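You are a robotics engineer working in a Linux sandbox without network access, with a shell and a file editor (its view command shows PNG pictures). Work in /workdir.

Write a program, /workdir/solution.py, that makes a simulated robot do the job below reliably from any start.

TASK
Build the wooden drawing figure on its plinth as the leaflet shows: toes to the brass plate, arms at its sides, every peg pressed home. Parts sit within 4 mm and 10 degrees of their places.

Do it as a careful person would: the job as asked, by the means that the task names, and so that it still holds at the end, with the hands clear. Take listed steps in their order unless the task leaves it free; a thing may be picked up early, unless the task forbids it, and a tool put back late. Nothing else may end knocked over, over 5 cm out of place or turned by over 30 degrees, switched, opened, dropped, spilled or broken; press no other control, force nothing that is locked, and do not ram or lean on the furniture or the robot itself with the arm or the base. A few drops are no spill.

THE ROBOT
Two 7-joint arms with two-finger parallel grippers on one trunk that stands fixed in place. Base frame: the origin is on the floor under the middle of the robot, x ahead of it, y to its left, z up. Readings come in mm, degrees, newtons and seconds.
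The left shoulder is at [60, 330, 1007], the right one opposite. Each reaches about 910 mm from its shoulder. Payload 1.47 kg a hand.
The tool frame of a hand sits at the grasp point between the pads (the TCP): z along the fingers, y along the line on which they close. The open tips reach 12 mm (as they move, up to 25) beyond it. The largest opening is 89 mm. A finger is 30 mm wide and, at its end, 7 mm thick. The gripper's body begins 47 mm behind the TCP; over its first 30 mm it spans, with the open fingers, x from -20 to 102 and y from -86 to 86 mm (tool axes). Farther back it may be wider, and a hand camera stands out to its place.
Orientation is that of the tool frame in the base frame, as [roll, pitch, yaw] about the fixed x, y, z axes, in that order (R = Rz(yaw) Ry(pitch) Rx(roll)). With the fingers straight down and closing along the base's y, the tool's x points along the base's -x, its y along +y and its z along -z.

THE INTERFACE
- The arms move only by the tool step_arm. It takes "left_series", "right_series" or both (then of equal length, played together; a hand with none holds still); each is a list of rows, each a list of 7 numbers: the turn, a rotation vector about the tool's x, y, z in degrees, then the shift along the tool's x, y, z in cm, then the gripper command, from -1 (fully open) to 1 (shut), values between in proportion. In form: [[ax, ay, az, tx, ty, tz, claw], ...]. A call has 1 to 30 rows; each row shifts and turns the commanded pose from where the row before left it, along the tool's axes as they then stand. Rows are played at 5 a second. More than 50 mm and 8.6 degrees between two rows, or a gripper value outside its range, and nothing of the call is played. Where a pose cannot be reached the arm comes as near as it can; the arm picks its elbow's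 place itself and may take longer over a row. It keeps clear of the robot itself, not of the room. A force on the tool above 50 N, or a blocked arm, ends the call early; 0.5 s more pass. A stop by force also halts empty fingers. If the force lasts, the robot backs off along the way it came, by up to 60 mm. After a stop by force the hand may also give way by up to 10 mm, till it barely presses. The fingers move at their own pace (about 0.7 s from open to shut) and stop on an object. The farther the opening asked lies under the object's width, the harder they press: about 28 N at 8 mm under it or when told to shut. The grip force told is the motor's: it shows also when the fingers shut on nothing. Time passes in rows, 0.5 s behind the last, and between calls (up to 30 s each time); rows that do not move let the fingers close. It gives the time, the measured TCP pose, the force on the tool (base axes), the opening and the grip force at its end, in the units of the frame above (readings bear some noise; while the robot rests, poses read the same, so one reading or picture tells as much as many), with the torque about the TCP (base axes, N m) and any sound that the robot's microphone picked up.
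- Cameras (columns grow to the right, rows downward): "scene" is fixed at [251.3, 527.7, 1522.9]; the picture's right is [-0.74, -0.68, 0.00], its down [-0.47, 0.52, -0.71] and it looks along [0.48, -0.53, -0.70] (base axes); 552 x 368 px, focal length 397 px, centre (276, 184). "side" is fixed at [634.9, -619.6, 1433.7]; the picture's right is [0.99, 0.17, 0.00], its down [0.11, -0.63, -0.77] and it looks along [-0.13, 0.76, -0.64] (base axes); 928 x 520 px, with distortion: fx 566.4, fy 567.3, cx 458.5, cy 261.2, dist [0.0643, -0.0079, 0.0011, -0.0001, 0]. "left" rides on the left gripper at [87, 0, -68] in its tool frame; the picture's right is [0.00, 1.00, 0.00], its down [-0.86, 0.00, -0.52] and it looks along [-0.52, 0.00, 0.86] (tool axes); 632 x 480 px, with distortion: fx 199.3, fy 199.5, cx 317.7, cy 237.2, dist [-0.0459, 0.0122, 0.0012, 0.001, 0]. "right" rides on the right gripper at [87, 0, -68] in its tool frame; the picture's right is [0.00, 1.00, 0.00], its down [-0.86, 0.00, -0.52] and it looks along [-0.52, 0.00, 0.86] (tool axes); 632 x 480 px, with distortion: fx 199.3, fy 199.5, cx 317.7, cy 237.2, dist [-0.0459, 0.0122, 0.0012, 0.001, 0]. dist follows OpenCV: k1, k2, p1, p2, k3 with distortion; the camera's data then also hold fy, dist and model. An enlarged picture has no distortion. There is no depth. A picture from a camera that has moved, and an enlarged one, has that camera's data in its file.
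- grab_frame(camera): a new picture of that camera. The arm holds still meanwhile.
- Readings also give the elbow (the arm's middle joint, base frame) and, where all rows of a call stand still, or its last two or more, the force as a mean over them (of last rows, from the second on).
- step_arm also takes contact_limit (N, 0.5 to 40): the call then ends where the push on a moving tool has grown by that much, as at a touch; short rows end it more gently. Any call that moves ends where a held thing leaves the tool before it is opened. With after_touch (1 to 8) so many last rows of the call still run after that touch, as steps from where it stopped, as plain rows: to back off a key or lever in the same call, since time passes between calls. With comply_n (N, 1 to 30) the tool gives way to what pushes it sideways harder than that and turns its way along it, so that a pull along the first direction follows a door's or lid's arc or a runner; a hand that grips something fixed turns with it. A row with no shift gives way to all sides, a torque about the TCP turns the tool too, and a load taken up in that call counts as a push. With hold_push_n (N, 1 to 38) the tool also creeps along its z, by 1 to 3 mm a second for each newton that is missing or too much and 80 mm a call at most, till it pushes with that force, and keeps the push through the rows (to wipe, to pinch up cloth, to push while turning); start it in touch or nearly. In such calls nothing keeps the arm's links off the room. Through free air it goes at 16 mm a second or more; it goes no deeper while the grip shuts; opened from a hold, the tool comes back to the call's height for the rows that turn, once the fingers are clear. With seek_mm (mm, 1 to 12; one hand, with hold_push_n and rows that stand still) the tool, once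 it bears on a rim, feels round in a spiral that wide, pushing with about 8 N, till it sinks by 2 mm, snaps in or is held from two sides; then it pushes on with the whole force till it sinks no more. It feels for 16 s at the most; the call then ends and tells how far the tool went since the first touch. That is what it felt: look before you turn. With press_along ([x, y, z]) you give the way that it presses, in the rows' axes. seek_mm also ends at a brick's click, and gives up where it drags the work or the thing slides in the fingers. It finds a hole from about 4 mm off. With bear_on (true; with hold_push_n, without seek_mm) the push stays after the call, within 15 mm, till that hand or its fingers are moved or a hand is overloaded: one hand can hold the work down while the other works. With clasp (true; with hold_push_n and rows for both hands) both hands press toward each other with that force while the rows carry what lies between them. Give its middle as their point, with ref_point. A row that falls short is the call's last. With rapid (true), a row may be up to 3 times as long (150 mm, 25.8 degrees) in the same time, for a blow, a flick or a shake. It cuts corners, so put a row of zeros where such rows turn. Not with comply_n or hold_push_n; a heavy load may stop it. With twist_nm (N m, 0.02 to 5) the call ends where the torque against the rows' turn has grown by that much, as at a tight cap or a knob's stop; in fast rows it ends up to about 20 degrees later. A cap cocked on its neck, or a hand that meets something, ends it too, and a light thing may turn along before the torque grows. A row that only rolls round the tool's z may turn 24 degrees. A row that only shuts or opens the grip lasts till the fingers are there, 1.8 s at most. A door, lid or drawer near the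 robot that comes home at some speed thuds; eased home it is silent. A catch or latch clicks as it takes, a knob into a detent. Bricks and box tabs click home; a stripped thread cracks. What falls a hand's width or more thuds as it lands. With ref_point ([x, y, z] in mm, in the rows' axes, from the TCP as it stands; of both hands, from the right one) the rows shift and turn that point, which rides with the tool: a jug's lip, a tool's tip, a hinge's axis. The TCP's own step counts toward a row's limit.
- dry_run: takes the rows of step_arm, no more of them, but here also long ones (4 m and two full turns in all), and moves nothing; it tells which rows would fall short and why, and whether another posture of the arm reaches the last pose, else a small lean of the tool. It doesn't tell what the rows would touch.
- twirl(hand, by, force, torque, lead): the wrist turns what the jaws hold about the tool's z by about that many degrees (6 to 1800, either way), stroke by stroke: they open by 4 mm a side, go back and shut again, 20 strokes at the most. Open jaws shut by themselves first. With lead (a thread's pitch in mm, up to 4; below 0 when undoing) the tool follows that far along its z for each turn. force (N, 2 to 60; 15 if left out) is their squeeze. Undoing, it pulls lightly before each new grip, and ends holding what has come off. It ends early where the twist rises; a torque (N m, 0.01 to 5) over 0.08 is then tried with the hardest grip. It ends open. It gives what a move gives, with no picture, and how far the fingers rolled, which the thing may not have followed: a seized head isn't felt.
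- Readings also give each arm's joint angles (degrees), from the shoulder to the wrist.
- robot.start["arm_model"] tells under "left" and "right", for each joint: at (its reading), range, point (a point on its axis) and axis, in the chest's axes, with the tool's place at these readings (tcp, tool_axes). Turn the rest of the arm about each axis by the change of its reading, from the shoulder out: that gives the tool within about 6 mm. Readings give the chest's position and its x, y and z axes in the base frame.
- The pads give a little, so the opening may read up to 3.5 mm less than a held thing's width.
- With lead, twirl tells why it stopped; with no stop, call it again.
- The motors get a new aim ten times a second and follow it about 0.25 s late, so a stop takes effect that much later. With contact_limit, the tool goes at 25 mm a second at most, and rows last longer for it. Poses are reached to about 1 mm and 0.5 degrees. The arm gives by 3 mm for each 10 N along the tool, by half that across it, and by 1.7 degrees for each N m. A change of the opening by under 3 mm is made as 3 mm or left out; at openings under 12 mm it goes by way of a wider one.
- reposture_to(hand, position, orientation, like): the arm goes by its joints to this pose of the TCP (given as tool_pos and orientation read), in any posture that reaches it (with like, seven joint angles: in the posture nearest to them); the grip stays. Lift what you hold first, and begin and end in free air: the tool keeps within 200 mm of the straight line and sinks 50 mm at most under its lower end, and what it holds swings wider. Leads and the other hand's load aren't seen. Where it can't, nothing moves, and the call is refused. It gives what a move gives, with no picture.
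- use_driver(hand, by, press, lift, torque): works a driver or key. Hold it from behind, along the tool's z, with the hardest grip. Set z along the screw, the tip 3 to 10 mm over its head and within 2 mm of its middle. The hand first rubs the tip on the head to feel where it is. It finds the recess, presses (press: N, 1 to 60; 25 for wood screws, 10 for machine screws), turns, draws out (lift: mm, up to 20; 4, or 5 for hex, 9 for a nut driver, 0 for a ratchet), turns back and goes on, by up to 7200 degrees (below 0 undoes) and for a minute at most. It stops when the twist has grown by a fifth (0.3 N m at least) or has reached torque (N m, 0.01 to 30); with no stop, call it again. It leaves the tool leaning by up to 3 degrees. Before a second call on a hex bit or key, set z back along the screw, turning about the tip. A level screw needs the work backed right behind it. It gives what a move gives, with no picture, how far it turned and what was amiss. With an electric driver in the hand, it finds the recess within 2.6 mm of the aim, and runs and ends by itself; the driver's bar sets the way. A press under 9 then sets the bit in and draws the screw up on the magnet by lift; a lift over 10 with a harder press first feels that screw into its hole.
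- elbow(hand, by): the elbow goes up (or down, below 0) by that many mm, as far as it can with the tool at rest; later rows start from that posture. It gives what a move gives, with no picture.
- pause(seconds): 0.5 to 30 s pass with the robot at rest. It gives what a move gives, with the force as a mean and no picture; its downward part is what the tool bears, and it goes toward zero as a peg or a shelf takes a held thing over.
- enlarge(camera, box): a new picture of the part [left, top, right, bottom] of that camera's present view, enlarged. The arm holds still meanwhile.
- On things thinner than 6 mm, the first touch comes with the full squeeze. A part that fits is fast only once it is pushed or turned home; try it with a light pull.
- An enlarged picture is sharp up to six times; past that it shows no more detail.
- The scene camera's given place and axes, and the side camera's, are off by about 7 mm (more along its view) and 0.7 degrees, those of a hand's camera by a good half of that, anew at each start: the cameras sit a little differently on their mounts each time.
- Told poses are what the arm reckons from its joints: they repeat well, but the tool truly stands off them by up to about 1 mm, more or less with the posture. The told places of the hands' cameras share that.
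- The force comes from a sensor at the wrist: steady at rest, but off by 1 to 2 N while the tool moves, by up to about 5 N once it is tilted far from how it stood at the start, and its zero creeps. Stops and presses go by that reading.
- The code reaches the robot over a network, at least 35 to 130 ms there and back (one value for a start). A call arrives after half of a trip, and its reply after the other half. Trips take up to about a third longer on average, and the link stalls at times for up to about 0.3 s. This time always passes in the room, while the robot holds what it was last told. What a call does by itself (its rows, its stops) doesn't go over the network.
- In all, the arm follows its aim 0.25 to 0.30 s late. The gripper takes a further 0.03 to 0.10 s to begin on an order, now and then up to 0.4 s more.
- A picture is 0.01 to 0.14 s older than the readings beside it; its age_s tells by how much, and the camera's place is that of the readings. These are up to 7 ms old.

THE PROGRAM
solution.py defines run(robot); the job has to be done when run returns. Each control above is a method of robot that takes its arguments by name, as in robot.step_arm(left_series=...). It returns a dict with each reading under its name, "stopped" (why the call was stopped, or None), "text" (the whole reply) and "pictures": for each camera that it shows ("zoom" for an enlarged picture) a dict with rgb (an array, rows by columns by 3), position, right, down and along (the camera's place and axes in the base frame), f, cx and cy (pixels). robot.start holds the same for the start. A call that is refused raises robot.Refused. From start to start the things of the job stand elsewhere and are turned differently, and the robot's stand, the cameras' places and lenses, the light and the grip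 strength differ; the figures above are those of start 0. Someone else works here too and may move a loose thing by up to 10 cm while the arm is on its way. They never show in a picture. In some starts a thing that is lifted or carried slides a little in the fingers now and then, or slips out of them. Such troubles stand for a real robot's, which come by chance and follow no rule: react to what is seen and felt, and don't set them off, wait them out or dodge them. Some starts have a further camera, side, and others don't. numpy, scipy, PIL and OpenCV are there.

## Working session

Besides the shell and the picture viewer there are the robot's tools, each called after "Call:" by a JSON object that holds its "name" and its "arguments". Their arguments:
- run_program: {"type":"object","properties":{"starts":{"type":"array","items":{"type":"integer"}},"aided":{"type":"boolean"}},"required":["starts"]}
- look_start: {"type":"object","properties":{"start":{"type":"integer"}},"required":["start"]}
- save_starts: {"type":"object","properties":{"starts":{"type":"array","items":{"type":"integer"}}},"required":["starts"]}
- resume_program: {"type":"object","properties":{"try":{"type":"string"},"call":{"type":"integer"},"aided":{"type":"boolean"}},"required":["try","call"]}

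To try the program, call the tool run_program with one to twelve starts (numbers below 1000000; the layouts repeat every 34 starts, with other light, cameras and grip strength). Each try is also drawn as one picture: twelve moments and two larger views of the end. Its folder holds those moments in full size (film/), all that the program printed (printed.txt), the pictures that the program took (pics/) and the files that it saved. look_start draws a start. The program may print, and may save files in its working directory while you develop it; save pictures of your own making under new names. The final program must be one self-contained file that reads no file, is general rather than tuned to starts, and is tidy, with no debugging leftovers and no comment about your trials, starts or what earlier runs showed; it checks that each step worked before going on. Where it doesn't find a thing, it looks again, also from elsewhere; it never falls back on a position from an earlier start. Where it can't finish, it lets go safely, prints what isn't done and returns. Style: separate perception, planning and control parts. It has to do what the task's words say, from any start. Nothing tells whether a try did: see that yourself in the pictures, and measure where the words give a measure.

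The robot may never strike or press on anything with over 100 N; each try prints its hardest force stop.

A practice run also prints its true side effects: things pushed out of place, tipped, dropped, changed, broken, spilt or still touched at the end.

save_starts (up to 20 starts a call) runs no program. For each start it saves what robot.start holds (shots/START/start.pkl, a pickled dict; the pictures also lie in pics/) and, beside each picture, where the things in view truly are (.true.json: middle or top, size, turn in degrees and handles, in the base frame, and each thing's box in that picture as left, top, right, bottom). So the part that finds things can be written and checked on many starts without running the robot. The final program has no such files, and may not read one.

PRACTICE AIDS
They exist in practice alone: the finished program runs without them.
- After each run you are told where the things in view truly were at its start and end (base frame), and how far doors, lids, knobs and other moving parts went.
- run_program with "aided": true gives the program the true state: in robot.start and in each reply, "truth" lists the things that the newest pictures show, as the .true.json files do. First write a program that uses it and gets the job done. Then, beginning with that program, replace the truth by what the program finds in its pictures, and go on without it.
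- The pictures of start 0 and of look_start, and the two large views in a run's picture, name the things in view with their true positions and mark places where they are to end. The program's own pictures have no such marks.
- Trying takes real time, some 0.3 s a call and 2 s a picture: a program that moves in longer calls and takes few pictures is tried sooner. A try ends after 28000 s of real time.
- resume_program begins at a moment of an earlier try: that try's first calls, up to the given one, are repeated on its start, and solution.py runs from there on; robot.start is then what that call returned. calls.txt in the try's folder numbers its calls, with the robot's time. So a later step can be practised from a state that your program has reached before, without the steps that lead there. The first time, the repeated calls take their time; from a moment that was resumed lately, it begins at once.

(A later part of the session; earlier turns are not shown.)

Call:
{"name": "run_program", "arguments": {"starts": [3025,3026,3027,3028,3029,3030,3031,3032,3033,3034,3035,3088]}}

```text
start 3025: the program ran to its end; ended at 1544 s after 1204 calls; force stops 0; side effects: none; picture: runs/059_start3025/film.png
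truly, at the start (base frame, mm): figure plinth middle [659.0, 34.0, 749.0], turned -86.0 degrees; wooden pelvis middle [624.0, -112.0, 770.0], turned -86.0 degrees; wooden arm middle [691.0, -119.0, 840.0], turned 94.0 degrees; wooden arm middle [694.0, -178.0, 840.0], turned -86.0 degrees; wooden foot middle [510.0, 306.0, 749.0], turned -74.0 degrees; wooden shin middle [607.0, 271.0, 785.0], turned -93.0 degrees; wooden thigh middle [662.0, 268.0, 786.0], turned -93.0 degrees; wooden foot middle [544.0, 194.0, 764.0], turned -93.0 degrees; wooden shin middle [517.0, 136.0, 749.0], turned -143.0 degrees; wooden thigh middle [603.0, 191.0, 786.0], turned -93.0 degrees; waist ball middle [590.0, -56.0, 752.0], turned 48.0 degrees; wooden chest piece middle [663.0, -251.0, 765.0], turned 10.0 degrees; wooden neck middle [569.0, -156.0, 760.0], turned -86.0 degrees; wooden head middle [572.0, -211.0, 771.0], turned -86.0 degrees; leg board middle [605.0, 231.0, 748.0], turned -93.0 degrees; trunk board middle [627.0, -152.0, 821.0], turned -86.0 degrees
truly, at the end (base frame, mm): figure plinth middle [658.0, 34.0, 749.0], turned -86.0 degrees; wooden pelvis middle [658.0, 34.0, 923.0], turned -86.0 degrees; wooden arm middle [657.0, 64.0, 956.0], turned 89.0 degrees; wooden arm middle [661.0, 5.0, 956.0], turned -85.0 degrees; wooden foot middle [646.0, 49.0, 765.0], turned -85.0 degrees; wooden shin middle [660.0, 18.0, 808.0], turned -98.0 degrees; wooden thigh middle [657.0, 50.0, 873.0], turned 169.0 degrees; wooden foot middle [649.0, 17.0, 765.0], turned -85.0 degrees; wooden shin middle [657.0, 50.0, 808.0], turned 155.0 degrees; wooden thigh middle [660.0, 18.0, 873.0], turned -101.0 degrees; waist ball middle [658.0, 34.0, 950.0], turned 46.0 degrees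; wooden chest piece middle [658.0, 34.0, 991.0], turned 95.0 degrees; wooden neck middle [658.0, 34.0, 1022.0], turned -11.0 degrees; wooden head middle [658.0, 34.0, 1048.0], turned -71.0 degrees
waist ball: it does not stand in its place
The figure is built.

start 3026: the program ran to its end; ended at 1447 s after 1136 calls; force stops 0; side effects: none; picture: runs/059_start3026/film.png
truly, at the start (base frame, mm): figure plinth middle [665.0, 15.0, 749.0], turned -86.0 degrees; wooden pelvis middle [628.0, -139.0, 770.0], turned -90.0 degrees; wooden arm middle [694.0, -149.0, 840.0], turned 90.0 degrees; wooden arm middle [695.0, -208.0, 840.0], turned -90.0 degrees; wooden foot middle [556.0, 220.0, 764.0], turned -90.0 degrees; wooden shin middle [518.0, 261.0, 749.0], turned 146.0 degrees; wooden thigh middle [670.0, 220.0, 786.0], turned -90.0 degrees; wooden foot middle [553.0, 82.0, 749.0], turned 21.0 degrees; wooden shin middle [670.0, 140.0, 785.0], turned -90.0 degrees; wooden thigh middle [679.0, 283.0, 752.0], turned 53.0 degrees; waist ball middle [601.0, -33.0, 751.0], turned 106.0 degrees; wooden chest piece middle [629.0, -224.0, 784.0], turned -90.0 degrees; wooden neck middle [571.0, -179.0, 760.0], turned -90.0 degrees; wooden head middle [571.0, -234.0, 771.0], turned -90.0 degrees; leg board middle [615.0, 180.0, 748.0], turned -90.0 degrees; trunk board middle [629.0, -179.0, 821.0], turned -90.0 degrees
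truly, at the end (base frame, mm): figure plinth middle [665.0, 15.0, 749.0], turned -86.0 degrees; wooden pelvis middle [665.0, 15.0, 923.0], turned 94.0 degrees; wooden arm middle [663.0, 45.0, 956.0], turned 95.0 degrees; wooden arm middle [667.0, -15.0, 956.0], turned -87.0 degrees; wooden foot middle [655.0, -2.0, 765.0], turned -85.0 degrees; wooden shin middle [664.0, 31.0, 808.0], turned -26.0 degrees; wooden thigh middle [666.0, -1.0, 873.0], turned -116.0 degrees; wooden foot middle [653.0, 30.0, 765.0], turned -85.0 degrees; wooden shin middle [666.0, -1.0, 808.0], turned -115.0 degrees; wooden thigh middle [664.0, 31.0, 873.0], turned 139.0 degrees; waist ball middle [665.0, 15.0, 950.0], turned -88.0 degrees; wooden chest piece middle [665.0, 15.0, 991.0], turned -86.0 degrees; wooden neck middle [665.0, 15.0, 1022.0], turned -71.0 degrees; wooden head middle [665.0, 15.0, 1048.0], turned -75.0 degrees
The figure is built.

start 3027: the program ran to its end; ended at 1288 s after 1003 calls; force stops 0; side effects: none; picture: runs/059_start3027/film.png
truly, at the start (base frame, mm): figure plinth middle [621.0, -47.0, 749.0], turned 27.0 degrees; wooden pelvis middle [603.0, -204.0, 770.0], turned -83.0 degrees; wooden arm middle [670.0, -206.0, 840.0], turned 97.0 degrees; wooden arm middle [677.0, -265.0, 840.0], turned -83.0 degrees; wooden foot middle [556.0, 170.0, 764.0], turned -90.0 degrees; wooden shin middle [539.0, 251.0, 749.0], turned 175.0 degrees; wooden thigh middle [670.0, 170.0, 786.0], turned -90.0 degrees; wooden foot middle [556.0, 90.0, 764.0], turned -90.0 degrees; wooden shin middle [600.0, 230.0, 749.0], turned 55.0 degrees; wooden thigh middle [692.0, 242.0, 752.0], turned -120.0 degrees; waist ball middle [544.0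, -89.0, 751.0], turned -89.0 degrees; wooden chest piece middle [701.0, -332.0, 765.0], turned 41.0 degrees; wooden neck middle [550.0, -251.0, 760.0], turned -83.0 degrees; wooden head middle [558.0, -306.0, 771.0], turned -83.0 degrees
truly, at the end (base frame, mm): figure plinth middle [621.0, -47.0, 749.0], turned 27.0 degrees; wooden pelvis middle [621.0, -47.0, 923.0], turned 27.0 degrees; wooden arm middle [594.0, -60.0, 956.0], turned -155.0 degrees; wooden arm middle [647.0, -33.0, 956.0], turned 28.0 degrees; wooden foot middle [611.0, -64.0, 765.0], turned 27.0 degrees; wooden shin middle [635.0, -40.0, 808.0], turned -4.0 degrees; wooden thigh middle [635.0, -40.0, 873.0], turned -108.0 degrees; wooden foot middle [640.0, -49.0, 765.0], turned 26.0 degrees; wooden shin middle [606.0, -54.0, 808.0], turned 146.0 degrees; wooden thigh middle [606.0, -54.0, 873.0], turned 161.0 degrees; waist ball middle [621.0, -47.0, 950.0], turned 57.0 degrees; wooden chest piece middle [621.0, -47.0, 991.0], turned -152.0 degrees; wooden neck middle [621.0, -47.0, 1022.0], turned 162.0 degrees; wooden head middle [621.0, -47.0, 1048.0], turned -51.0 degrees
The figure is built.

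start 3028: the program ran to its end; ended at 1407 s after 1100 calls; force stops 0; side effects: none; picture: runs/059_start3028/film.png
truly, at the start (base frame, mm): figure plinth middle [589.0, -20.0, 749.0], turned -103.0 degrees; wooden pelvis middle [567.0, -171.0, 770.0], turned -89.0 degrees; wooden arm middle [634.0, -180.0, 840.0], turned 91.0 degrees; wooden arm middle [635.0, -239.0, 840.0], turned -89.0 degrees; wooden foot middle [480.0, 89.0, 749.0], turned -8.0 degrees; wooden shin middle [611.0, 289.0, 749.0], turned 81.0 degrees; wooden thigh middle [620.0, 220.0, 786.0], turned -90.0 degrees; wooden foot middle [506.0, 140.0, 764.0], turned -90.0 degrees; wooden shin middle [620.0, 140.0, 785.0], turned -90.0 degrees; wooden thigh middle [525.0, 281.0, 752.0], turned 57.0 degrees; waist ball middle [509.0, -157.0, 763.0], turned -89.0 degrees; wooden chest piece middle [692.0, -300.0, 754.0], turned -35.0 degrees; wooden neck middle [510.0, -212.0, 760.0], turned -89.0 degrees; wooden head middle [512.0, -267.0, 771.0], turned -89.0 degrees; leg board middle [565.0, 180.0, 748.0], turned -90.0 degrees; trunk board middle [568.0, -211.0, 821.0], turned -89.0 degrees
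truly, at the end (base frame, mm): figure plinth middle [589.0, -20.0, 749.0], turned -103.0 degrees; wooden pelvis middle [588.0, -21.0, 923.0], turned 77.0 degrees; wooden arm middle [595.0, 9.0, 956.0], turned 76.0 degrees; wooden arm middle [582.0, -50.0, 956.0], turned -103.0 degrees; wooden foot middle [575.0, -34.0, 765.0], turned -103.0 degrees; wooden shin middle [585.0, -36.0, 808.0], turned 62.0 degrees; wooden thigh middle [592.0, -5.0, 873.0], turned -118.0 degrees; wooden foot middle [582.0, -2.0, 765.0], turned -103.0 degrees; wooden shin middle [592.0, -5.0, 808.0], turned -119.0 degrees; wooden thigh middle [585.0, -36.0, 873.0], turned -110.0 degrees; waist ball middle [588.0, -21.0, 950.0], turned 121.0 degrees; wooden chest piece middle [589.0, -21.0, 991.0], turned 78.0 degrees; wooden neck middle [589.0, -21.0, 1022.0], turned 137.0 degrees; wooden head middle [589.0, -21.0, 1048.0], turned -86.0 degrees; trunk board middle [569.0, -211.0, 821.0], turned -89.0 degrees
The figure is built.

start 3029: the program ran to its end; ended at 1565 s after 1230 calls; force stops 0; side effects: none; picture: runs/059_start3029/film.png
truly, at the start (base frame, mm): figure plinth middle [603.0, 95.0, 749.0], turned 86.0 degrees; wooden pelvis middle [592.0, -55.0, 770.0], turned -74.0 degrees; wooden arm middle [658.0, -46.0, 840.0], turned 106.0 degrees; wooden arm middle [675.0, -103.0, 840.0], turned -74.0 degrees; wooden foot middle [556.0, 320.0, 764.0], turned -90.0 degrees; wooden shin middle [510.0, 358.0, 749.0], turned 166.0 degrees; wooden thigh middle [670.0, 320.0, 786.0], turned -90.0 degrees; wooden foot middle [697.0, 381.0, 749.0], turned 40.0 degrees; wooden shin middle [520.0, 194.0, 749.0], turned -155.0 degrees; wooden thigh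 middle [615.0, 240.0, 786.0], turned -90.0 degrees; waist ball middle [532.0, -56.0, 763.0], turned -74.0 degrees; wooden chest piece middle [616.0, -136.0, 784.0], turned -74.0 degrees; wooden neck middle [547.0, -109.0, 760.0], turned -74.0 degrees; wooden head middle [563.0, -162.0, 771.0], turned -74.0 degrees; trunk board middle [603.0, -93.0, 821.0], turned -74.0 degrees; leg board middle [615.0, 280.0, 748.0], turned -90.0 degrees
truly, at the end (base frame, mm): figure plinth middle [603.0, 95.0, 749.0], turned 86.0 degrees; wooden pelvis middle [603.0, 95.0, 923.0], turned -94.0 degrees; wooden arm middle [606.0, 125.0, 956.0], turned 85.0 degrees; wooden arm middle [601.0, 65.0, 956.0], turned -94.0 degrees; wooden foot middle [615.0, 110.0, 765.0], turned 86.0 degrees; wooden shin middle [604.0, 111.0, 808.0], turned -139.0 degrees; wooden thigh middle [602.0, 79.0, 873.0], turned -154.0 degrees; wooden foot middle [613.0, 79.0, 765.0], turned 88.0 degrees; wooden shin middle [602.0, 79.0, 808.0], turned 39.0 degrees; wooden thigh middle [604.0, 111.0, 873.0], turned -109.0 degrees; waist ball middle [603.0, 95.0, 950.0], turned -79.0 degrees; wooden chest piece middle [603.0, 95.0, 991.0], turned -95.0 degrees; wooden neck middle [603.0, 95.0, 1022.0], turned 161.0 degrees; wooden head middle [604.0, 95.0, 1048.0], turned -35.0 degrees
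The figure is built.

start 3030: the program ran to its end; ended at 1622 s after 1257 calls; force stops 0; side effects: none; picture: runs/059_start3030/film.png
truly, at the start (base frame, mm): figure plinth middle [595.0, -59.0, 749.0], turned -102.0 degrees; wooden pelvis middle [564.0, -212.0, 770.0], turned -87.0 degrees; wooden arm middle [630.0, -219.0, 840.0], turned 93.0 degrees; wooden arm middle [633.0, -278.0, 840.0], turned -87.0 degrees; wooden foot middle [502.0, 174.0, 764.0], turned -89.0 degrees; wooden shin middle [561.0, 175.0, 785.0], turned -89.0 degrees; wooden thigh middle [616.0, 176.0, 786.0], turned -89.0 degrees; wooden foot middle [458.0, 213.0, 749.0], turned 126.0 degrees; wooden shin middle [459.0, 70.0, 749.0], turned -167.0 degrees; wooden thigh middle [620.0, 239.0, 752.0], turned 81.0 degrees; waist ball middle [453.0, -202.0, 755.0], turned -136.0 degrees; wooden chest piece middle [657.0, -366.0, 754.0], turned 115.0 degrees; wooden neck middle [508.0, -254.0, 760.0], turned -87.0 degrees; wooden head middle [510.0, -309.0, 771.0], turned -87.0 degrees; trunk board middle [566.0, -252.0, 821.0], turned -87.0 degrees; leg board middle [562.0, 135.0, 748.0], turned -89.0 degrees
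truly, at the end (base frame, mm): figure plinth middle [595.0, -59.0, 749.0], turned -102.0 degrees; wooden pelvis middle [595.0, -59.0, 923.0], turned 79.0 degrees; wooden arm middle [600.0, -29.0, 956.0], turned 81.0 degrees; wooden arm middle [589.0, -88.0, 956.0], turned -101.0 degrees; wooden foot middle [588.0, -41.0, 765.0], turned -102.0 degrees; wooden shin middle [598.0, -43.0, 808.0], turned -117.0 degrees; wooden thigh middle [598.0, -43.0, 873.0], turned -116.0 degrees; wooden foot middle [581.0, -72.0, 765.0], turned -101.0 degrees; wooden shin middle [592.0, -74.0, 808.0], turned 33.0 degrees; wooden thigh middle [592.0, -74.0, 873.0], turned 80.0 degrees; waist ball middle [595.0, -59.0, 950.0], turned -138.0 degrees; wooden chest piece middle [595.0, -59.0, 991.0], turned 79.0 degrees; wooden neck middle [595.0, -59.0, 1022.0], turned 64.0 degrees; wooden head middle [595.0, -59.0, 1048.0], turned -84.0 degrees; trunk board middle [566.0, -252.0, 821.0], turned -88.0 degrees
foot: it is not where it was seen
The figure is built.

start 3031: the program ran to its end; ended at 1675 s after 1330 calls; force stops 0; side effects: none; picture: runs/059_start3031/film.png
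truly, at the start (base frame, mm): figure plinth middle [647.0, 89.0, 749.0], turned -95.0 degrees; wooden pelvis middle [615.0, -60.0, 770.0], turned -90.0 degrees; wooden arm middle [681.0, -70.0, 840.0], turned 90.0 degrees; wooden arm middle [681.0, -130.0, 840.0], turned -90.0 degrees; wooden foot middle [554.0, 167.0, 749.0], turned -115.0 degrees; wooden shin middle [514.0, 341.0, 749.0], turned 157.0 degrees; wooden thigh middle [670.0, 320.0, 786.0], turned -90.0 degrees; wooden foot middle [599.0, 376.0, 750.0], turned 109.0 degrees; wooden shin middle [670.0, 240.0, 785.0], turned -90.0 degrees; wooden thigh middle [615.0, 240.0, 786.0], turned -90.0 degrees; waist ball middle [523.0, 9.0, 755.0], turned 62.0 degrees; wooden chest piece middle [646.0, -159.0, 771.0], turned -86.0 degrees; wooden neck middle [522.0, -76.0, 747.0], turned -90.0 degrees; wooden head middle [557.0, -155.0, 771.0], turned -90.0 degrees; trunk board middle [615.0, -100.0, 821.0], turned -90.0 degrees; leg board middle [615.0, 280.0, 748.0], turned -90.0 degrees
truly, at the end (base frame, mm): figure plinth middle [647.0, 89.0, 749.0], turned -95.0 degrees; wooden pelvis middle [647.0, 89.0, 923.0], turned -95.0 degrees; wooden arm middle [649.0, 119.0, 956.0], turned 86.0 degrees; wooden arm middle [644.0, 60.0, 956.0], turned -94.0 degrees; wooden foot middle [637.0, 106.0, 765.0], turned -96.0 degrees; wooden shin middle [645.0, 73.0, 808.0], turned -156.0 degrees; wooden thigh middle [645.0, 73.0, 873.0], turned -17.0 degrees; wooden foot middle [634.0, 74.0, 765.0], turned -95.0 degrees; wooden shin middle [648.0, 105.0, 808.0], turned -96.0 degrees; wooden thigh middle [648.0, 105.0, 873.0], turned -110.0 degrees; waist ball middle [647.0, 89.0, 950.0], turned 147.0 degrees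; wooden chest piece middle [646.0, 89.0, 991.0], turned 85.0 degrees; wooden neck middle [646.0, 89.0, 1022.0], turned -149.0 degrees; wooden head middle [646.0, 90.0, 1048.0], turned -81.0 degrees
thigh: the right hand can't reach so far
The figure is built.

start 3032: the program ran to its end; ended at 1622 s after 1302 calls; force stops 0; side effects: none; picture: runs/059_start3032/film.png
truly, at the start (base frame, mm): figure plinth middle [692.0, 76.0, 749.0], turned -92.0 degrees; wooden pelvis middle [641.0, -74.0, 770.0], turned -82.0 degrees; wooden arm middle [708.0, -76.0, 840.0], turned 98.0 degrees; wooden arm middle [716.0, -134.0, 840.0], turned -82.0 degrees; wooden foot middle [577.0, 193.0, 749.0], turned -18.0 degrees; wooden shin middle [565.0, 350.0, 749.0], turned 152.0 degrees; wooden thigh middle [720.0, 320.0, 786.0], turned -90.0 degrees; wooden foot middle [606.0, 240.0, 764.0], turned -90.0 degrees; wooden shin middle [731.0, 386.0, 749.0], turned 156.0 degrees; wooden thigh middle [615.0, 386.0, 752.0], turned 95.0 degrees; waist ball middle [582.0, -67.0, 763.0], turned -82.0 degrees; wooden chest piece middle [696.0, -214.0, 756.0], turned 98.0 degrees; wooden neck middle [589.0, -122.0, 760.0], turned -82.0 degrees; wooden head middle [597.0, -176.0, 771.0], turned -82.0 degrees; trunk board middle [647.0, -114.0, 821.0], turned -82.0 degrees
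truly, at the end (base frame, mm): figure plinth middle [692.0, 76.0, 749.0], turned -92.0 degrees; wooden pelvis middle [692.0, 76.0, 923.0], turned -92.0 degrees; wooden arm middle [693.0, 106.0, 956.0], turned 88.0 degrees; wooden arm middle [691.0, 46.0, 956.0], turned -93.0 degrees; wooden foot middle [680.0, 61.0, 765.0], turned -92.0 degrees; wooden shin middle [691.0, 60.0, 808.0], turned 27.0 degrees; wooden thigh middle [692.0, 92.0, 873.0], turned -122.0 degrees; wooden foot middle [682.0, 93.0, 765.0], turned -92.0 degrees; wooden shin middle [692.0, 92.0, 808.0], turned 73.0 degrees; wooden thigh middle [691.0, 60.0, 873.0], turned 54.0 degrees; waist ball middle [692.0, 76.0, 950.0], turned -32.0 degrees; wooden chest piece middle [692.0, 76.0, 991.0], turned -92.0 degrees; wooden neck middle [692.0, 76.0, 1022.0], turned -63.0 degrees; wooden head middle [692.0, 76.0, 1048.0], turned -79.0 degrees
shin: the left arm was held up: stopped (left hand): the held thing left the tool; the commanded pose is now the measured one
The figure is built.

start 3033: the program ran to its end; ended at 1551 s after 1209 calls; force stops 0; side effects: none; picture: runs/059_start3033/film.png
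truly, at the start (base frame, mm): figure plinth middle [610.0, 45.0, 749.0], turned -86.0 degrees; wooden pelvis middle [539.0, -112.0, 770.0], turned -82.0 degrees; wooden arm middle [606.0, -113.0, 840.0], turned 98.0 degrees; wooden arm middle [614.0, -172.0, 840.0], turned -82.0 degrees; wooden foot middle [488.0, 309.0, 764.0], turned -18.0 degrees; wooden shin middle [565.0, 270.0, 785.0], turned -90.0 degrees; wooden thigh middle [620.0, 270.0, 786.0], turned -90.0 degrees; wooden foot middle [516.0, 124.0, 749.0], turned -139.0 degrees; wooden shin middle [620.0, 190.0, 785.0], turned -90.0 degrees; wooden thigh middle [573.0, 328.0, 752.0], turned -63.0 degrees; waist ball middle [480.0, -105.0, 763.0], turned -82.0 degrees; wooden chest piece middle [550.0, -196.0, 784.0], turned -82.0 degrees; wooden neck middle [487.0, -159.0, 760.0], turned -82.0 degrees; wooden head middle [494.0, -214.0, 771.0], turned -82.0 degrees; trunk board middle [544.0, -152.0, 821.0], turned -82.0 degrees; leg board middle [565.0, 230.0, 748.0], turned -90.0 degrees
truly, at the end (base frame, mm): figure plinth middle [610.0, 45.0, 749.0], turned -86.0 degrees; wooden pelvis middle [610.0, 45.0, 923.0], turned -86.0 degrees; wooden arm middle [608.0, 75.0, 956.0], turned 94.0 degrees; wooden arm middle [612.0, 15.0, 956.0], turned -85.0 degrees; wooden foot middle [600.0, 28.0, 765.0], turned -89.0 degrees; wooden shin middle [611.0, 29.0, 808.0], turned -102.0 degrees; wooden thigh middle [611.0, 29.0, 873.0], turned -116.0 degrees; wooden foot middle [598.0, 62.0, 765.0], turned -99.0 degrees; wooden shin middle [609.0, 61.0, 808.0], turned -101.0 degrees; wooden thigh middle [609.0, 61.0, 873.0], turned -86.0 degrees; waist ball middle [610.0, 45.0, 950.0], turned 24.0 degrees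; wooden chest piece middle [610.0, 45.0, 991.0], turned -86.0 degrees; wooden neck middle [610.0, 45.0, 1022.0], turned -41.0 degrees; wooden head middle [610.0, 45.0, 1048.0], turned -116.0 degrees; leg board middle [565.0, 230.0, 748.0], turned -90.0 degrees
The figure is built.

start 3034: the program ran to its end; ended at 1317 s after 1055 calls; force stops 0; side effects: none; picture: runs/059_start3034/film.png
truly, at the start (base frame, mm): figure plinth middle [710.0, -125.0, 749.0], turned -88.0 degrees; wooden pelvis middle [675.0, -269.0, 770.0], turned -85.0 degrees; wooden arm middle [741.0, -274.0, 840.0], turned 95.0 degrees; wooden arm middle [746.0, -333.0, 840.0], turned -85.0 degrees; wooden foot middle [674.0, 200.0, 749.0], turned -10.0 degrees; wooden shin middle [653.0, 127.0, 785.0], turned -89.0 degrees; wooden thigh middle [708.0, 128.0, 786.0], turned -89.0 degrees; wooden foot middle [596.0, 45.0, 764.0], turned -89.0 degrees; wooden shin middle [588.0, -31.0, 749.0], turned -107.0 degrees; wooden thigh middle [631.0, 193.0, 752.0], turned 58.0 degrees; waist ball middle [616.0, -259.0, 763.0], turned -85.0 degrees; wooden chest piece middle [682.0, -353.0, 784.0], turned -85.0 degrees; wooden neck middle [620.0, -313.0, 760.0], turned -85.0 degrees; wooden head middle [625.0, -368.0, 771.0], turned -85.0 degrees; leg board middle [654.0, 87.0, 748.0], turned -89.0 degrees; trunk board middle [678.0, -309.0, 821.0], turned -85.0 degrees
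truly, at the end (base frame, mm): figure plinth middle [710.0, -125.0, 749.0], turned -88.0 degrees; wooden pelvis middle [710.0, -125.0, 923.0], turned 92.0 degrees; wooden arm middle [709.0, -95.0, 956.0], turned 92.0 degrees; wooden arm middle [711.0, -154.0, 956.0], turned -87.0 degrees; wooden foot middle [698.0, -109.0, 765.0], turned -91.0 degrees; wooden shin middle [710.0, -141.0, 808.0], turned -119.0 degrees; wooden thigh middle [710.0, -141.0, 873.0], turned -118.0 degrees; wooden foot middle [699.0, -141.0, 765.0], turned -88.0 degrees; wooden shin middle [709.0, -109.0, 808.0], turned 95.0 degrees; wooden thigh middle [709.0, -109.0, 873.0], turned 167.0 degrees; waist ball middle [710.0, -125.0, 950.0], turned -133.0 degrees; wooden chest piece middle [710.0, -125.0, 991.0], turned -88.0 degrees; wooden neck middle [710.0, -125.0, 1022.0], turned -58.0 degrees; wooden head middle [710.0, -125.0, 1048.0], turned -58.0 degrees
The figure is built.

start 3035: the program ran to its end; ended at 1358 s after 1057 calls; force stops 0; side effects: none; picture: runs/059_start3035/film.png
truly, at the start (base frame, mm): figure plinth middle [674.0, -11.0, 749.0], turned 16.0 degrees; wooden pelvis middle [665.0, -160.0, 770.0], turned -90.0 degrees; wooden arm middle [731.0, -170.0, 840.0], turned 90.0 degrees; wooden arm middle [731.0, -230.0, 840.0], turned -90.0 degrees; wooden foot middle [605.0, 237.0, 764.0], turned -93.0 degrees; wooden shin middle [764.0, 274.0, 749.0], turned -149.0 degrees; wooden thigh middle [719.0, 230.0, 786.0], turned -93.0 degrees; wooden foot middle [600.0, 157.0, 764.0], turned -93.0 degrees; wooden shin middle [562.0, 284.0, 749.0], turned 158.0 degrees; wooden thigh middle [691.0, 296.0, 752.0], turned 52.0 degrees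; waist ball middle [532.0, -139.0, 754.0], turned 30.0 degrees; wooden chest piece middle [669.0, -298.0, 765.0], turned 176.0 degrees; wooden neck middle [570.0, -291.0, 747.0], turned 82.0 degrees; wooden head middle [607.0, -255.0, 771.0], turned -90.0 degrees; leg board middle [662.0, 194.0, 748.0], turned -93.0 degrees
truly, at the end (base frame, mm): figure plinth middle [674.0, -11.0, 749.0], turned 16.0 degrees; wooden pelvis middle [674.0, -11.0, 923.0], turned 16.0 degrees; wooden arm middle [703.0, -3.0, 956.0], turned 15.0 degrees; wooden arm middle [646.0, -19.0, 956.0], turned -163.0 degrees; wooden foot middle [662.0, -25.0, 765.0], turned 16.0 degrees; wooden shin middle [690.0, -6.0, 808.0], turned 137.0 degrees; wooden thigh middle [690.0, -6.0, 873.0], turned -120.0 degrees; wooden foot middle [692.0, -17.0, 765.0], turned 16.0 degrees; wooden shin middle [659.0, -15.0, 808.0], turned -180.0 degrees; wooden thigh middle [659.0, -15.0, 873.0], turned 165.0 degrees; waist ball middle [674.0, -11.0, 950.0], turned -1.0 degrees; wooden chest piece middle [674.0, -11.0, 991.0], turned -164.0 degrees; wooden neck middle [674.0, -11.0, 1022.0], turned -100.0 degrees; wooden head middle [674.0, -11.0, 1048.0], turned -83.0 degrees
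The figure is built.

start 3088: the program ran to its end; ended at 1753 s after 1318 calls; force stops 0; side effects: none; picture: runs/059_start3088/film.png
truly, at the start (base frame, mm): figure plinth middle [543.0, 47.0, 749.0], turned 161.0 degrees; wooden pelvis middle [578.0, -106.0, 770.0], turned -91.0 degrees; wooden arm middle [644.0, -118.0, 840.0], turned 89.0 degrees; wooden arm middle [642.0, -177.0, 840.0], turned -91.0 degrees; wooden foot middle [597.0, 330.0, 749.0], turned -146.0 degrees; wooden shin middle [565.0, 270.0, 785.0], turned -90.0 degrees; wooden thigh middle [677.0, 281.0, 767.0], turned 78.0 degrees; wooden foot middle [463.0, 171.0, 749.0], turned 152.0 degrees; wooden shin middle [620.0, 190.0, 785.0], turned -90.0 degrees; wooden thigh middle [565.0, 190.0, 786.0], turned -90.0 degrees; waist ball middle [481.0, -95.0, 755.0], turned 164.0 degrees; wooden chest piece middle [621.0, -251.0, 763.0], turned -162.0 degrees; wooden neck middle [519.0, -145.0, 760.0], turned -91.0 degrees; wooden head middle [518.0, -200.0, 771.0], turned -91.0 degrees; leg board middle [565.0, 230.0, 748.0], turned -90.0 degrees; trunk board middle [577.0, -146.0, 821.0], turned -91.0 degrees
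truly, at the end (base frame, mm): figure plinth middle [576.0, 14.0, 749.0], turned 161.0 degrees; wooden pelvis middle [576.0, 14.0, 923.0], turned -19.0 degrees; wooden arm middle [548.0, 24.0, 956.0], turned 160.0 degrees; wooden arm middle [604.0, 5.0, 956.0], turned -17.0 degrees; wooden foot middle [564.0, 30.0, 765.0], turned 161.0 degrees; wooden shin middle [591.0, 9.0, 808.0], turned -109.0 degrees; wooden thigh middle [561.0, 19.0, 873.0], turned 38.0 degrees; wooden foot middle [594.0, 19.0, 765.0], turned 161.0 degrees; wooden shin middle [561.0, 19.0, 808.0], turned -49.0 degrees; wooden thigh middle [591.0, 9.0, 873.0], turned -109.0 degrees; waist ball middle [576.0, 14.0, 950.0], turned 178.0 degrees; wooden chest piece middle [576.0, 14.0, 991.0], turned 162.0 degrees; wooden neck middle [576.0, 14.0, 1022.0], turned 176.0 degrees; wooden head middle [576.0, 14.0, 1048.0], turned -50.0 degrees; leg board middle [565.0, 230.0, 748.0], turned -90.0 degrees
foot: the figure is not where it was seen
The figure is built.
```

```bash
cd /workdir; ls runs/059_start3033; cat runs/059_start3033/printed.txt; head -c 6000 runs/059_start3033/calls.txt; cat src/*.py | cmp - solution.py && echo same; wc -l src/*.py
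```

```text
calls.txt
film
film.png
pics
printed.txt
solution.py
The figure is built.
1 2.4 s reposture_to
2 3.8 s reposture_to
3 5.3 s reposture_to
4 6.8 s reposture_to
5 8.3 s reposture_to
6 9.8 s reposture_to
7 11.3 s reposture_to
8 12.8 s reposture_to
9 14.3 s reposture_to
10 15.8 s reposture_to
11 17.3 s reposture_to
12 18.8 s reposture_to
13 19.6 s step_arm
14 19.7 s enlarge
15 21.2 s reposture_to
16 22.7 s reposture_to
17 24.2 s reposture_to
18 25.7 s reposture_to
19 27.2 s reposture_to
20 28.7 s reposture_to
21 29.5 s step_arm
22 29.6 s enlarge
23 31.1 s reposture_to
24 32.4 s reposture_to
25 33.6 s reposture_to
26 34.5 s step_arm
27 34.6 s enlarge
28 35.8 s reposture_to
29 37.0 s reposture_to
30 38.5 s reposture_to
31 40.0 s reposture_to
32 41.5 s reposture_to
33 43.0 s reposture_to
34 43.8 s step_arm
35 43.9 s enlarge
36 45.1 s step_arm
37 45.2 s enlarge
38 47.1 s reposture_to
39 48.5 s reposture_to
40 49.9 s reposture_to
41 51.3 s reposture_to
42 52.8 s reposture_to
43 54.3 s reposture_to
44 55.9 s reposture_to
45 57.4 s reposture_to
46 58.2 s step_arm
47 58.3 s enlarge
48 59.8 s reposture_to
49 61.3 s reposture_to
50 62.8 s reposture_to
51 64.2 s reposture_to
52 65.7 s reposture_to
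53 67.2 s reposture_to
54 68.0 s step_arm
55 68.1 s enlarge
56 69.4 s reposture_to
57 70.7 s reposture_to
58 71.9 s reposture_to
59 72.7 s step_arm
60 72.8 s enlarge
61 73.9 s reposture_to
62 74.9 s reposture_to
63 76.2 s reposture_to
64 77.7 s reposture_to
65 79.0 s reposture_to
66 80.5 s reposture_to
67 81.3 s step_arm
68 81.4 s enlarge
69 82.6 s step_arm
70 82.7 s enlarge
71 105.0 s reposture_to
72 106.3 s reposture_to
73 107.8 s reposture_to
74 109.2 s reposture_to
75 110.4 s reposture_to
76 111.7 s reposture_to
77 112.9 s reposture_to
78 114.2 s reposture_to
79 115.3 s reposture_to
80 116.5 s reposture_to
81 117.3 s step_arm
82 117.3 s enlarge
83 118.6 s reposture_to
84 119.8 s reposture_to
85 121.0 s reposture_to
86 122.2 s reposture_to
87 123.4 s reposture_to
88 124.6 s reposture_to
89 125.8 s reposture_to
90 126.7 s step_arm
91 126.8 s enlarge
92 129.2 s reposture_to
93 130.4 s reposture_to
94 131.7 s reposture_to
95 132.9 s reposture_to
96 134.1 s reposture_to
97 135.3 s reposture_to
98 136.4 s reposture_to
99 138.4 s reposture_to
100 139.8 s reposture_to
101 141.0 s reposture_to
102 142.8 s reposture_to
103 143.7 s step_arm
104 143.8 s enlarge
105 145.4 s reposture_to
106 146.7 s reposture_to
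107 148.1 s reposture_to
108 148.9 s step_arm
109 149.0 s enlarge
110 150.7 s reposture_to
111 152.5 s reposture_to
112 154.7 s reposture_to
113 156.0 s reposture_to
114 157.4 s reposture_to
115 158.2 s step_arm
116 158.3 s enlarge
117 159.5 s reposture_to
118 161.4 s reposture_to
119 162.5 s reposture_to
120 163.9 s reposture_to
121 165.2 s reposture_to
122 166.6 s reposture_to
123 167.9 s reposture_to
124 169.2 s reposture_to
125 170.1 s step_arm
126 170.2 s enlarge
127 173.7 s step_arm
128 174.9 s reposture_to
129 176.9 s reposture_to
130 177.8 s step_arm
131 177.8 s enlarge
132 178.9 s step_arm
133 182.0 s step_arm
134 183.2 s step_arm
135 184.9 s step_arm
136 186.0 s step_arm
137 186.2 s enlarge
138 188.9 s reposture_to
139 190.3 s reposture_to
140 192.2 s reposture_to
141 193.3 s reposture_to
142 194.6 s step_arm
143 194.6 s enlarge
144 195.9 s reposture_to
145 197.1 s reposture_to
146 198.4 s reposture_to
147 199.5 s reposture_to
148 200.6 s reposture_to
149 201.8 s reposture_to
150 202.6 s step_arm
151 202.7 s enlarge
152 204.1 s reposture_to
153 205.3 s reposture_to
154 206.5 s reposture_to
155 207.7 s reposture_to
156 209.0 s reposture_to
157 210.3 s reposture_to
158 211.7 s reposture_to
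159 213.0 s reposture_to
160 214.0 s reposture_to
161 215.2 s reposture_to
162 216.0 s step_arm
163 216.1 s enlarge
164 218.0 s step_arm
165 219.0 s step_arm
166 220.8 s step_arm
167 221.9 s step_arm
168 222.9 s step_arm
169 223.9 s step_arm
170 225.0 s step_arm
171 226.0 s step_arm
172 227.0 s step_arm
173 228.1 s step_arm
174 229.1 s step_arm
175 230.1 s step_arm
176 231.2 s step_arm
177 232.2 s step_arm
178 233.2 s step_arm
179 234.3 s step_arm
180 235.3 s step_arm
181 236.3 s step_arm
182 237.4 s step_arm
183 238.4 s step_arm
184 239.4 s step_arm
185 240.5 s step_arm
186 241.5 s step_arm
187 242.5 s step_arm
188 243.6 s step_arm
189 244.6 s step_arm
190 245.6 s step_arm
191 246.6 s step_arm
192 246.7 s enlarge
193 246.8 s enlarge
194 248.0 s step_arm
195 249.4 s step_arm
196 249.4 s enlarge
197 249.6 s enlarge
198 252.1 s step_arm
199 254.2 s reposture_to
200 255.5 s reposture_to
201 257.7 s reposture_to
202 259.1 s reposture_to
203 260.6 s reposture_to
204 262.0 s reposture_to
205 263.4 s reposture_to
206 264.2 s step_arm
207 264.3 s enlarge
208 265.4 s step_arm
209 266.4 s step_arm
210 268.3 s step_arm
211 269.3 s step_arm
212 270.3 s step_arm
213 271.4 s step_arm
214 272.4 s step_arm
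215 273.4 s step_arm
216 275.1 s step_arm
217 276.1 s step_arm
218 279.8 s step_arm
219 281.0 s reposture_to
220 282.1 s reposture_to
221 283.4 s reposture_to
222 284.6 s reposture_to
223 285.9 s reposture_to
224 287.9 s reposture_to
225 289.1 s reposture_to
226 290.5 s reposture_to
227 291.8 s reposture_to
228 293.2 s reposture_to
229 294.5 s reposture_to
230 295.4 s step_arm
231 295.4 s enlarge
232 296.5 s step_arm
233 299.6 s step_arm
234 301.3 s step_arm
235 303.1 s step_arm
236 304.3 s step_arm
237 306.1 s reposture_to
238 307.6 s reposture_to
239 309.1 s reposture_to
240 310.2 s reposture_to
241 311.3 s reposture_to
242 313.6 s step_arm
243 314.6 s step_arm
244 315.9 s step_arm
245 317.4 s reposture_to
246 318.9 s reposture_to
247 320.4 s reposture_to
248 321.9 s reposture_to
249 322.8 s step_arm
250 322.8 s enlarge
251 324.9 s reposture_to
252 326.0 s reposture_to
253 327.2 s reposture_to
254 328.3 s reposture_to
255 329.4 s reposture_to
256 330.3 s step_arm
257 330.4 s enlarge
258 333.4 s step_arm
259 334.8 s reposture_to
260 336.3 s reposture_to
261 338.4 s reposture_to
262 339.2 s step_arm
263 339.3 s enlarge
264 340.5 s step_arm
265 343.3 s step_arm
266 344.3 s step_arm
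267 346.0 s step_arm
268same
   101 src/00_head.py
   133 src/10_shapes.py
   105 src/20_kit.py
   174 src/30_robot.py
   104 src/40_view.py
   187 src/42_fit.py
   237 src/44_search.py
   313 src/46_scene.py
   161 src/60_space.py
   473 src/70_grips.py
   179 src/80_hand.py
   134 src/85_rig.py
   458 src/90_job.py
  2759 total
```

```bash
cd /workdir; cat dev/seq.py; cat dev/pp.py; cat dev/mk.sh; cat dev/lg.sh; cat dev/sb.sh; ls dev
```

```text
import sys,json,glob,os,numpy as np
run,a,b=sys.argv[1],float(sys.argv[2]),float(sys.argv[3])
d='/workdir/runs/'+run
pics=iter(sorted(glob.glob(d+'/pics/*_zoom.json'),key=lambda f:int(os.path.basename(f).split('_')[0])))
out=[]
for l in open(d+'/calls.txt'):
    p=l.split();s='%s:%.0f:%s'%(p[0],float(p[1]),p[3][:4])
    if p[3]=='enlarge':
        f=next(pics);s+=' #%s %s\n'%(os.path.basename(f).split('_')[0],np.round(json.load(open(f))['position']).astype(int))
    if a<float(p[1])<b: out.append(s)
print(' '.join(out))
import sys,cv2,numpy as np
run=sys.argv[1];ims=[]
for n in sys.argv[2:]:
    im=cv2.resize(cv2.imread('/workdir/runs/%s/pics/%03d_zoom.png'%(run,int(n))),(421,320),interpolation=cv2.INTER_AREA);cv2.putText(im,n,(5,22),0,.7,(0,255,255),2);ims.append(im)
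while len(ims)%3: ims.append(np.zeros_like(ims[0]))
cv2.imwrite('/tmp/o.png',np.vstack([np.hstack(ims[i:i+3]) for i in range(0,len(ims),3)]))
#!/bin/bash
cd /workdir; cat src/*.py dev/dbg.py $1 > solution.py; python3 -c "import ast;ast.parse(open('solution.py').read())" && python3 -m pyflakes solution.py 2>/dev/null | head
#!/bin/bash
cut -c1-${2:-150} /workdir/runs/$1*/log.txt | grep -v " held \|placing\|creep.*\] $\|recheck\|shut\|snap $\|pressed home\|STATE\| figure \|  match\|posture off\| press .*\* \| check .* dz -\?0" | uniq -f1
#!/bin/bash
# setbacks of a batch with a few lines before each
for d in /workdir/runs/$1_start*; do grep -q ">> [a-z]" $d/log.txt && { echo "== $(basename $d)"; grep -v STATE $d/log.txt | grep -B${2:-3} ">> [a-z]" | cut -c1-${3:-140} | head -${4:-16}; }; done
base.py
c1.py
c2.py
c3.py
c5.py
c6.py
c7.py
c8.py
c9.py
calib.py
ctl0.py
data.py
dbg.py
e1.py
e10.py
e11.py
e2.py
e3.py
e4.py
e5.py
e6.py
e7.py
e8.py
e9.py
ed.py
fake.py
fitc.py
g1.py
h5.py
kin.py
kin0.py
lg.sh
lib.py
load.py
ly.py
lying.pkl
m1.py
m2.py
m3.py
mk.sh
mont.py
ov.py
p1.py
p2.py
p3.py
p4.py
p5.py
p6.py
p7.py
pp.py
q1.py
q2.py
q3.py
q4.py
q5.py
q6.py
q7.py
r1.py
r2.py
r3.py
r4.py
rect.py
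res2.py
s10.py
s11.py
s12.py
s13.py
s14.py
s9.py
sb.sh
scenes.pkl
seq.py
stub.py
summ.py
t1.py
t2.py
t3.py
t4.py
t5.py
t6.py
truth.py
x1.py
x2.py
x3.py
x4.py
x5.py
x6.py
x7.py
x8.py
x9.py
```

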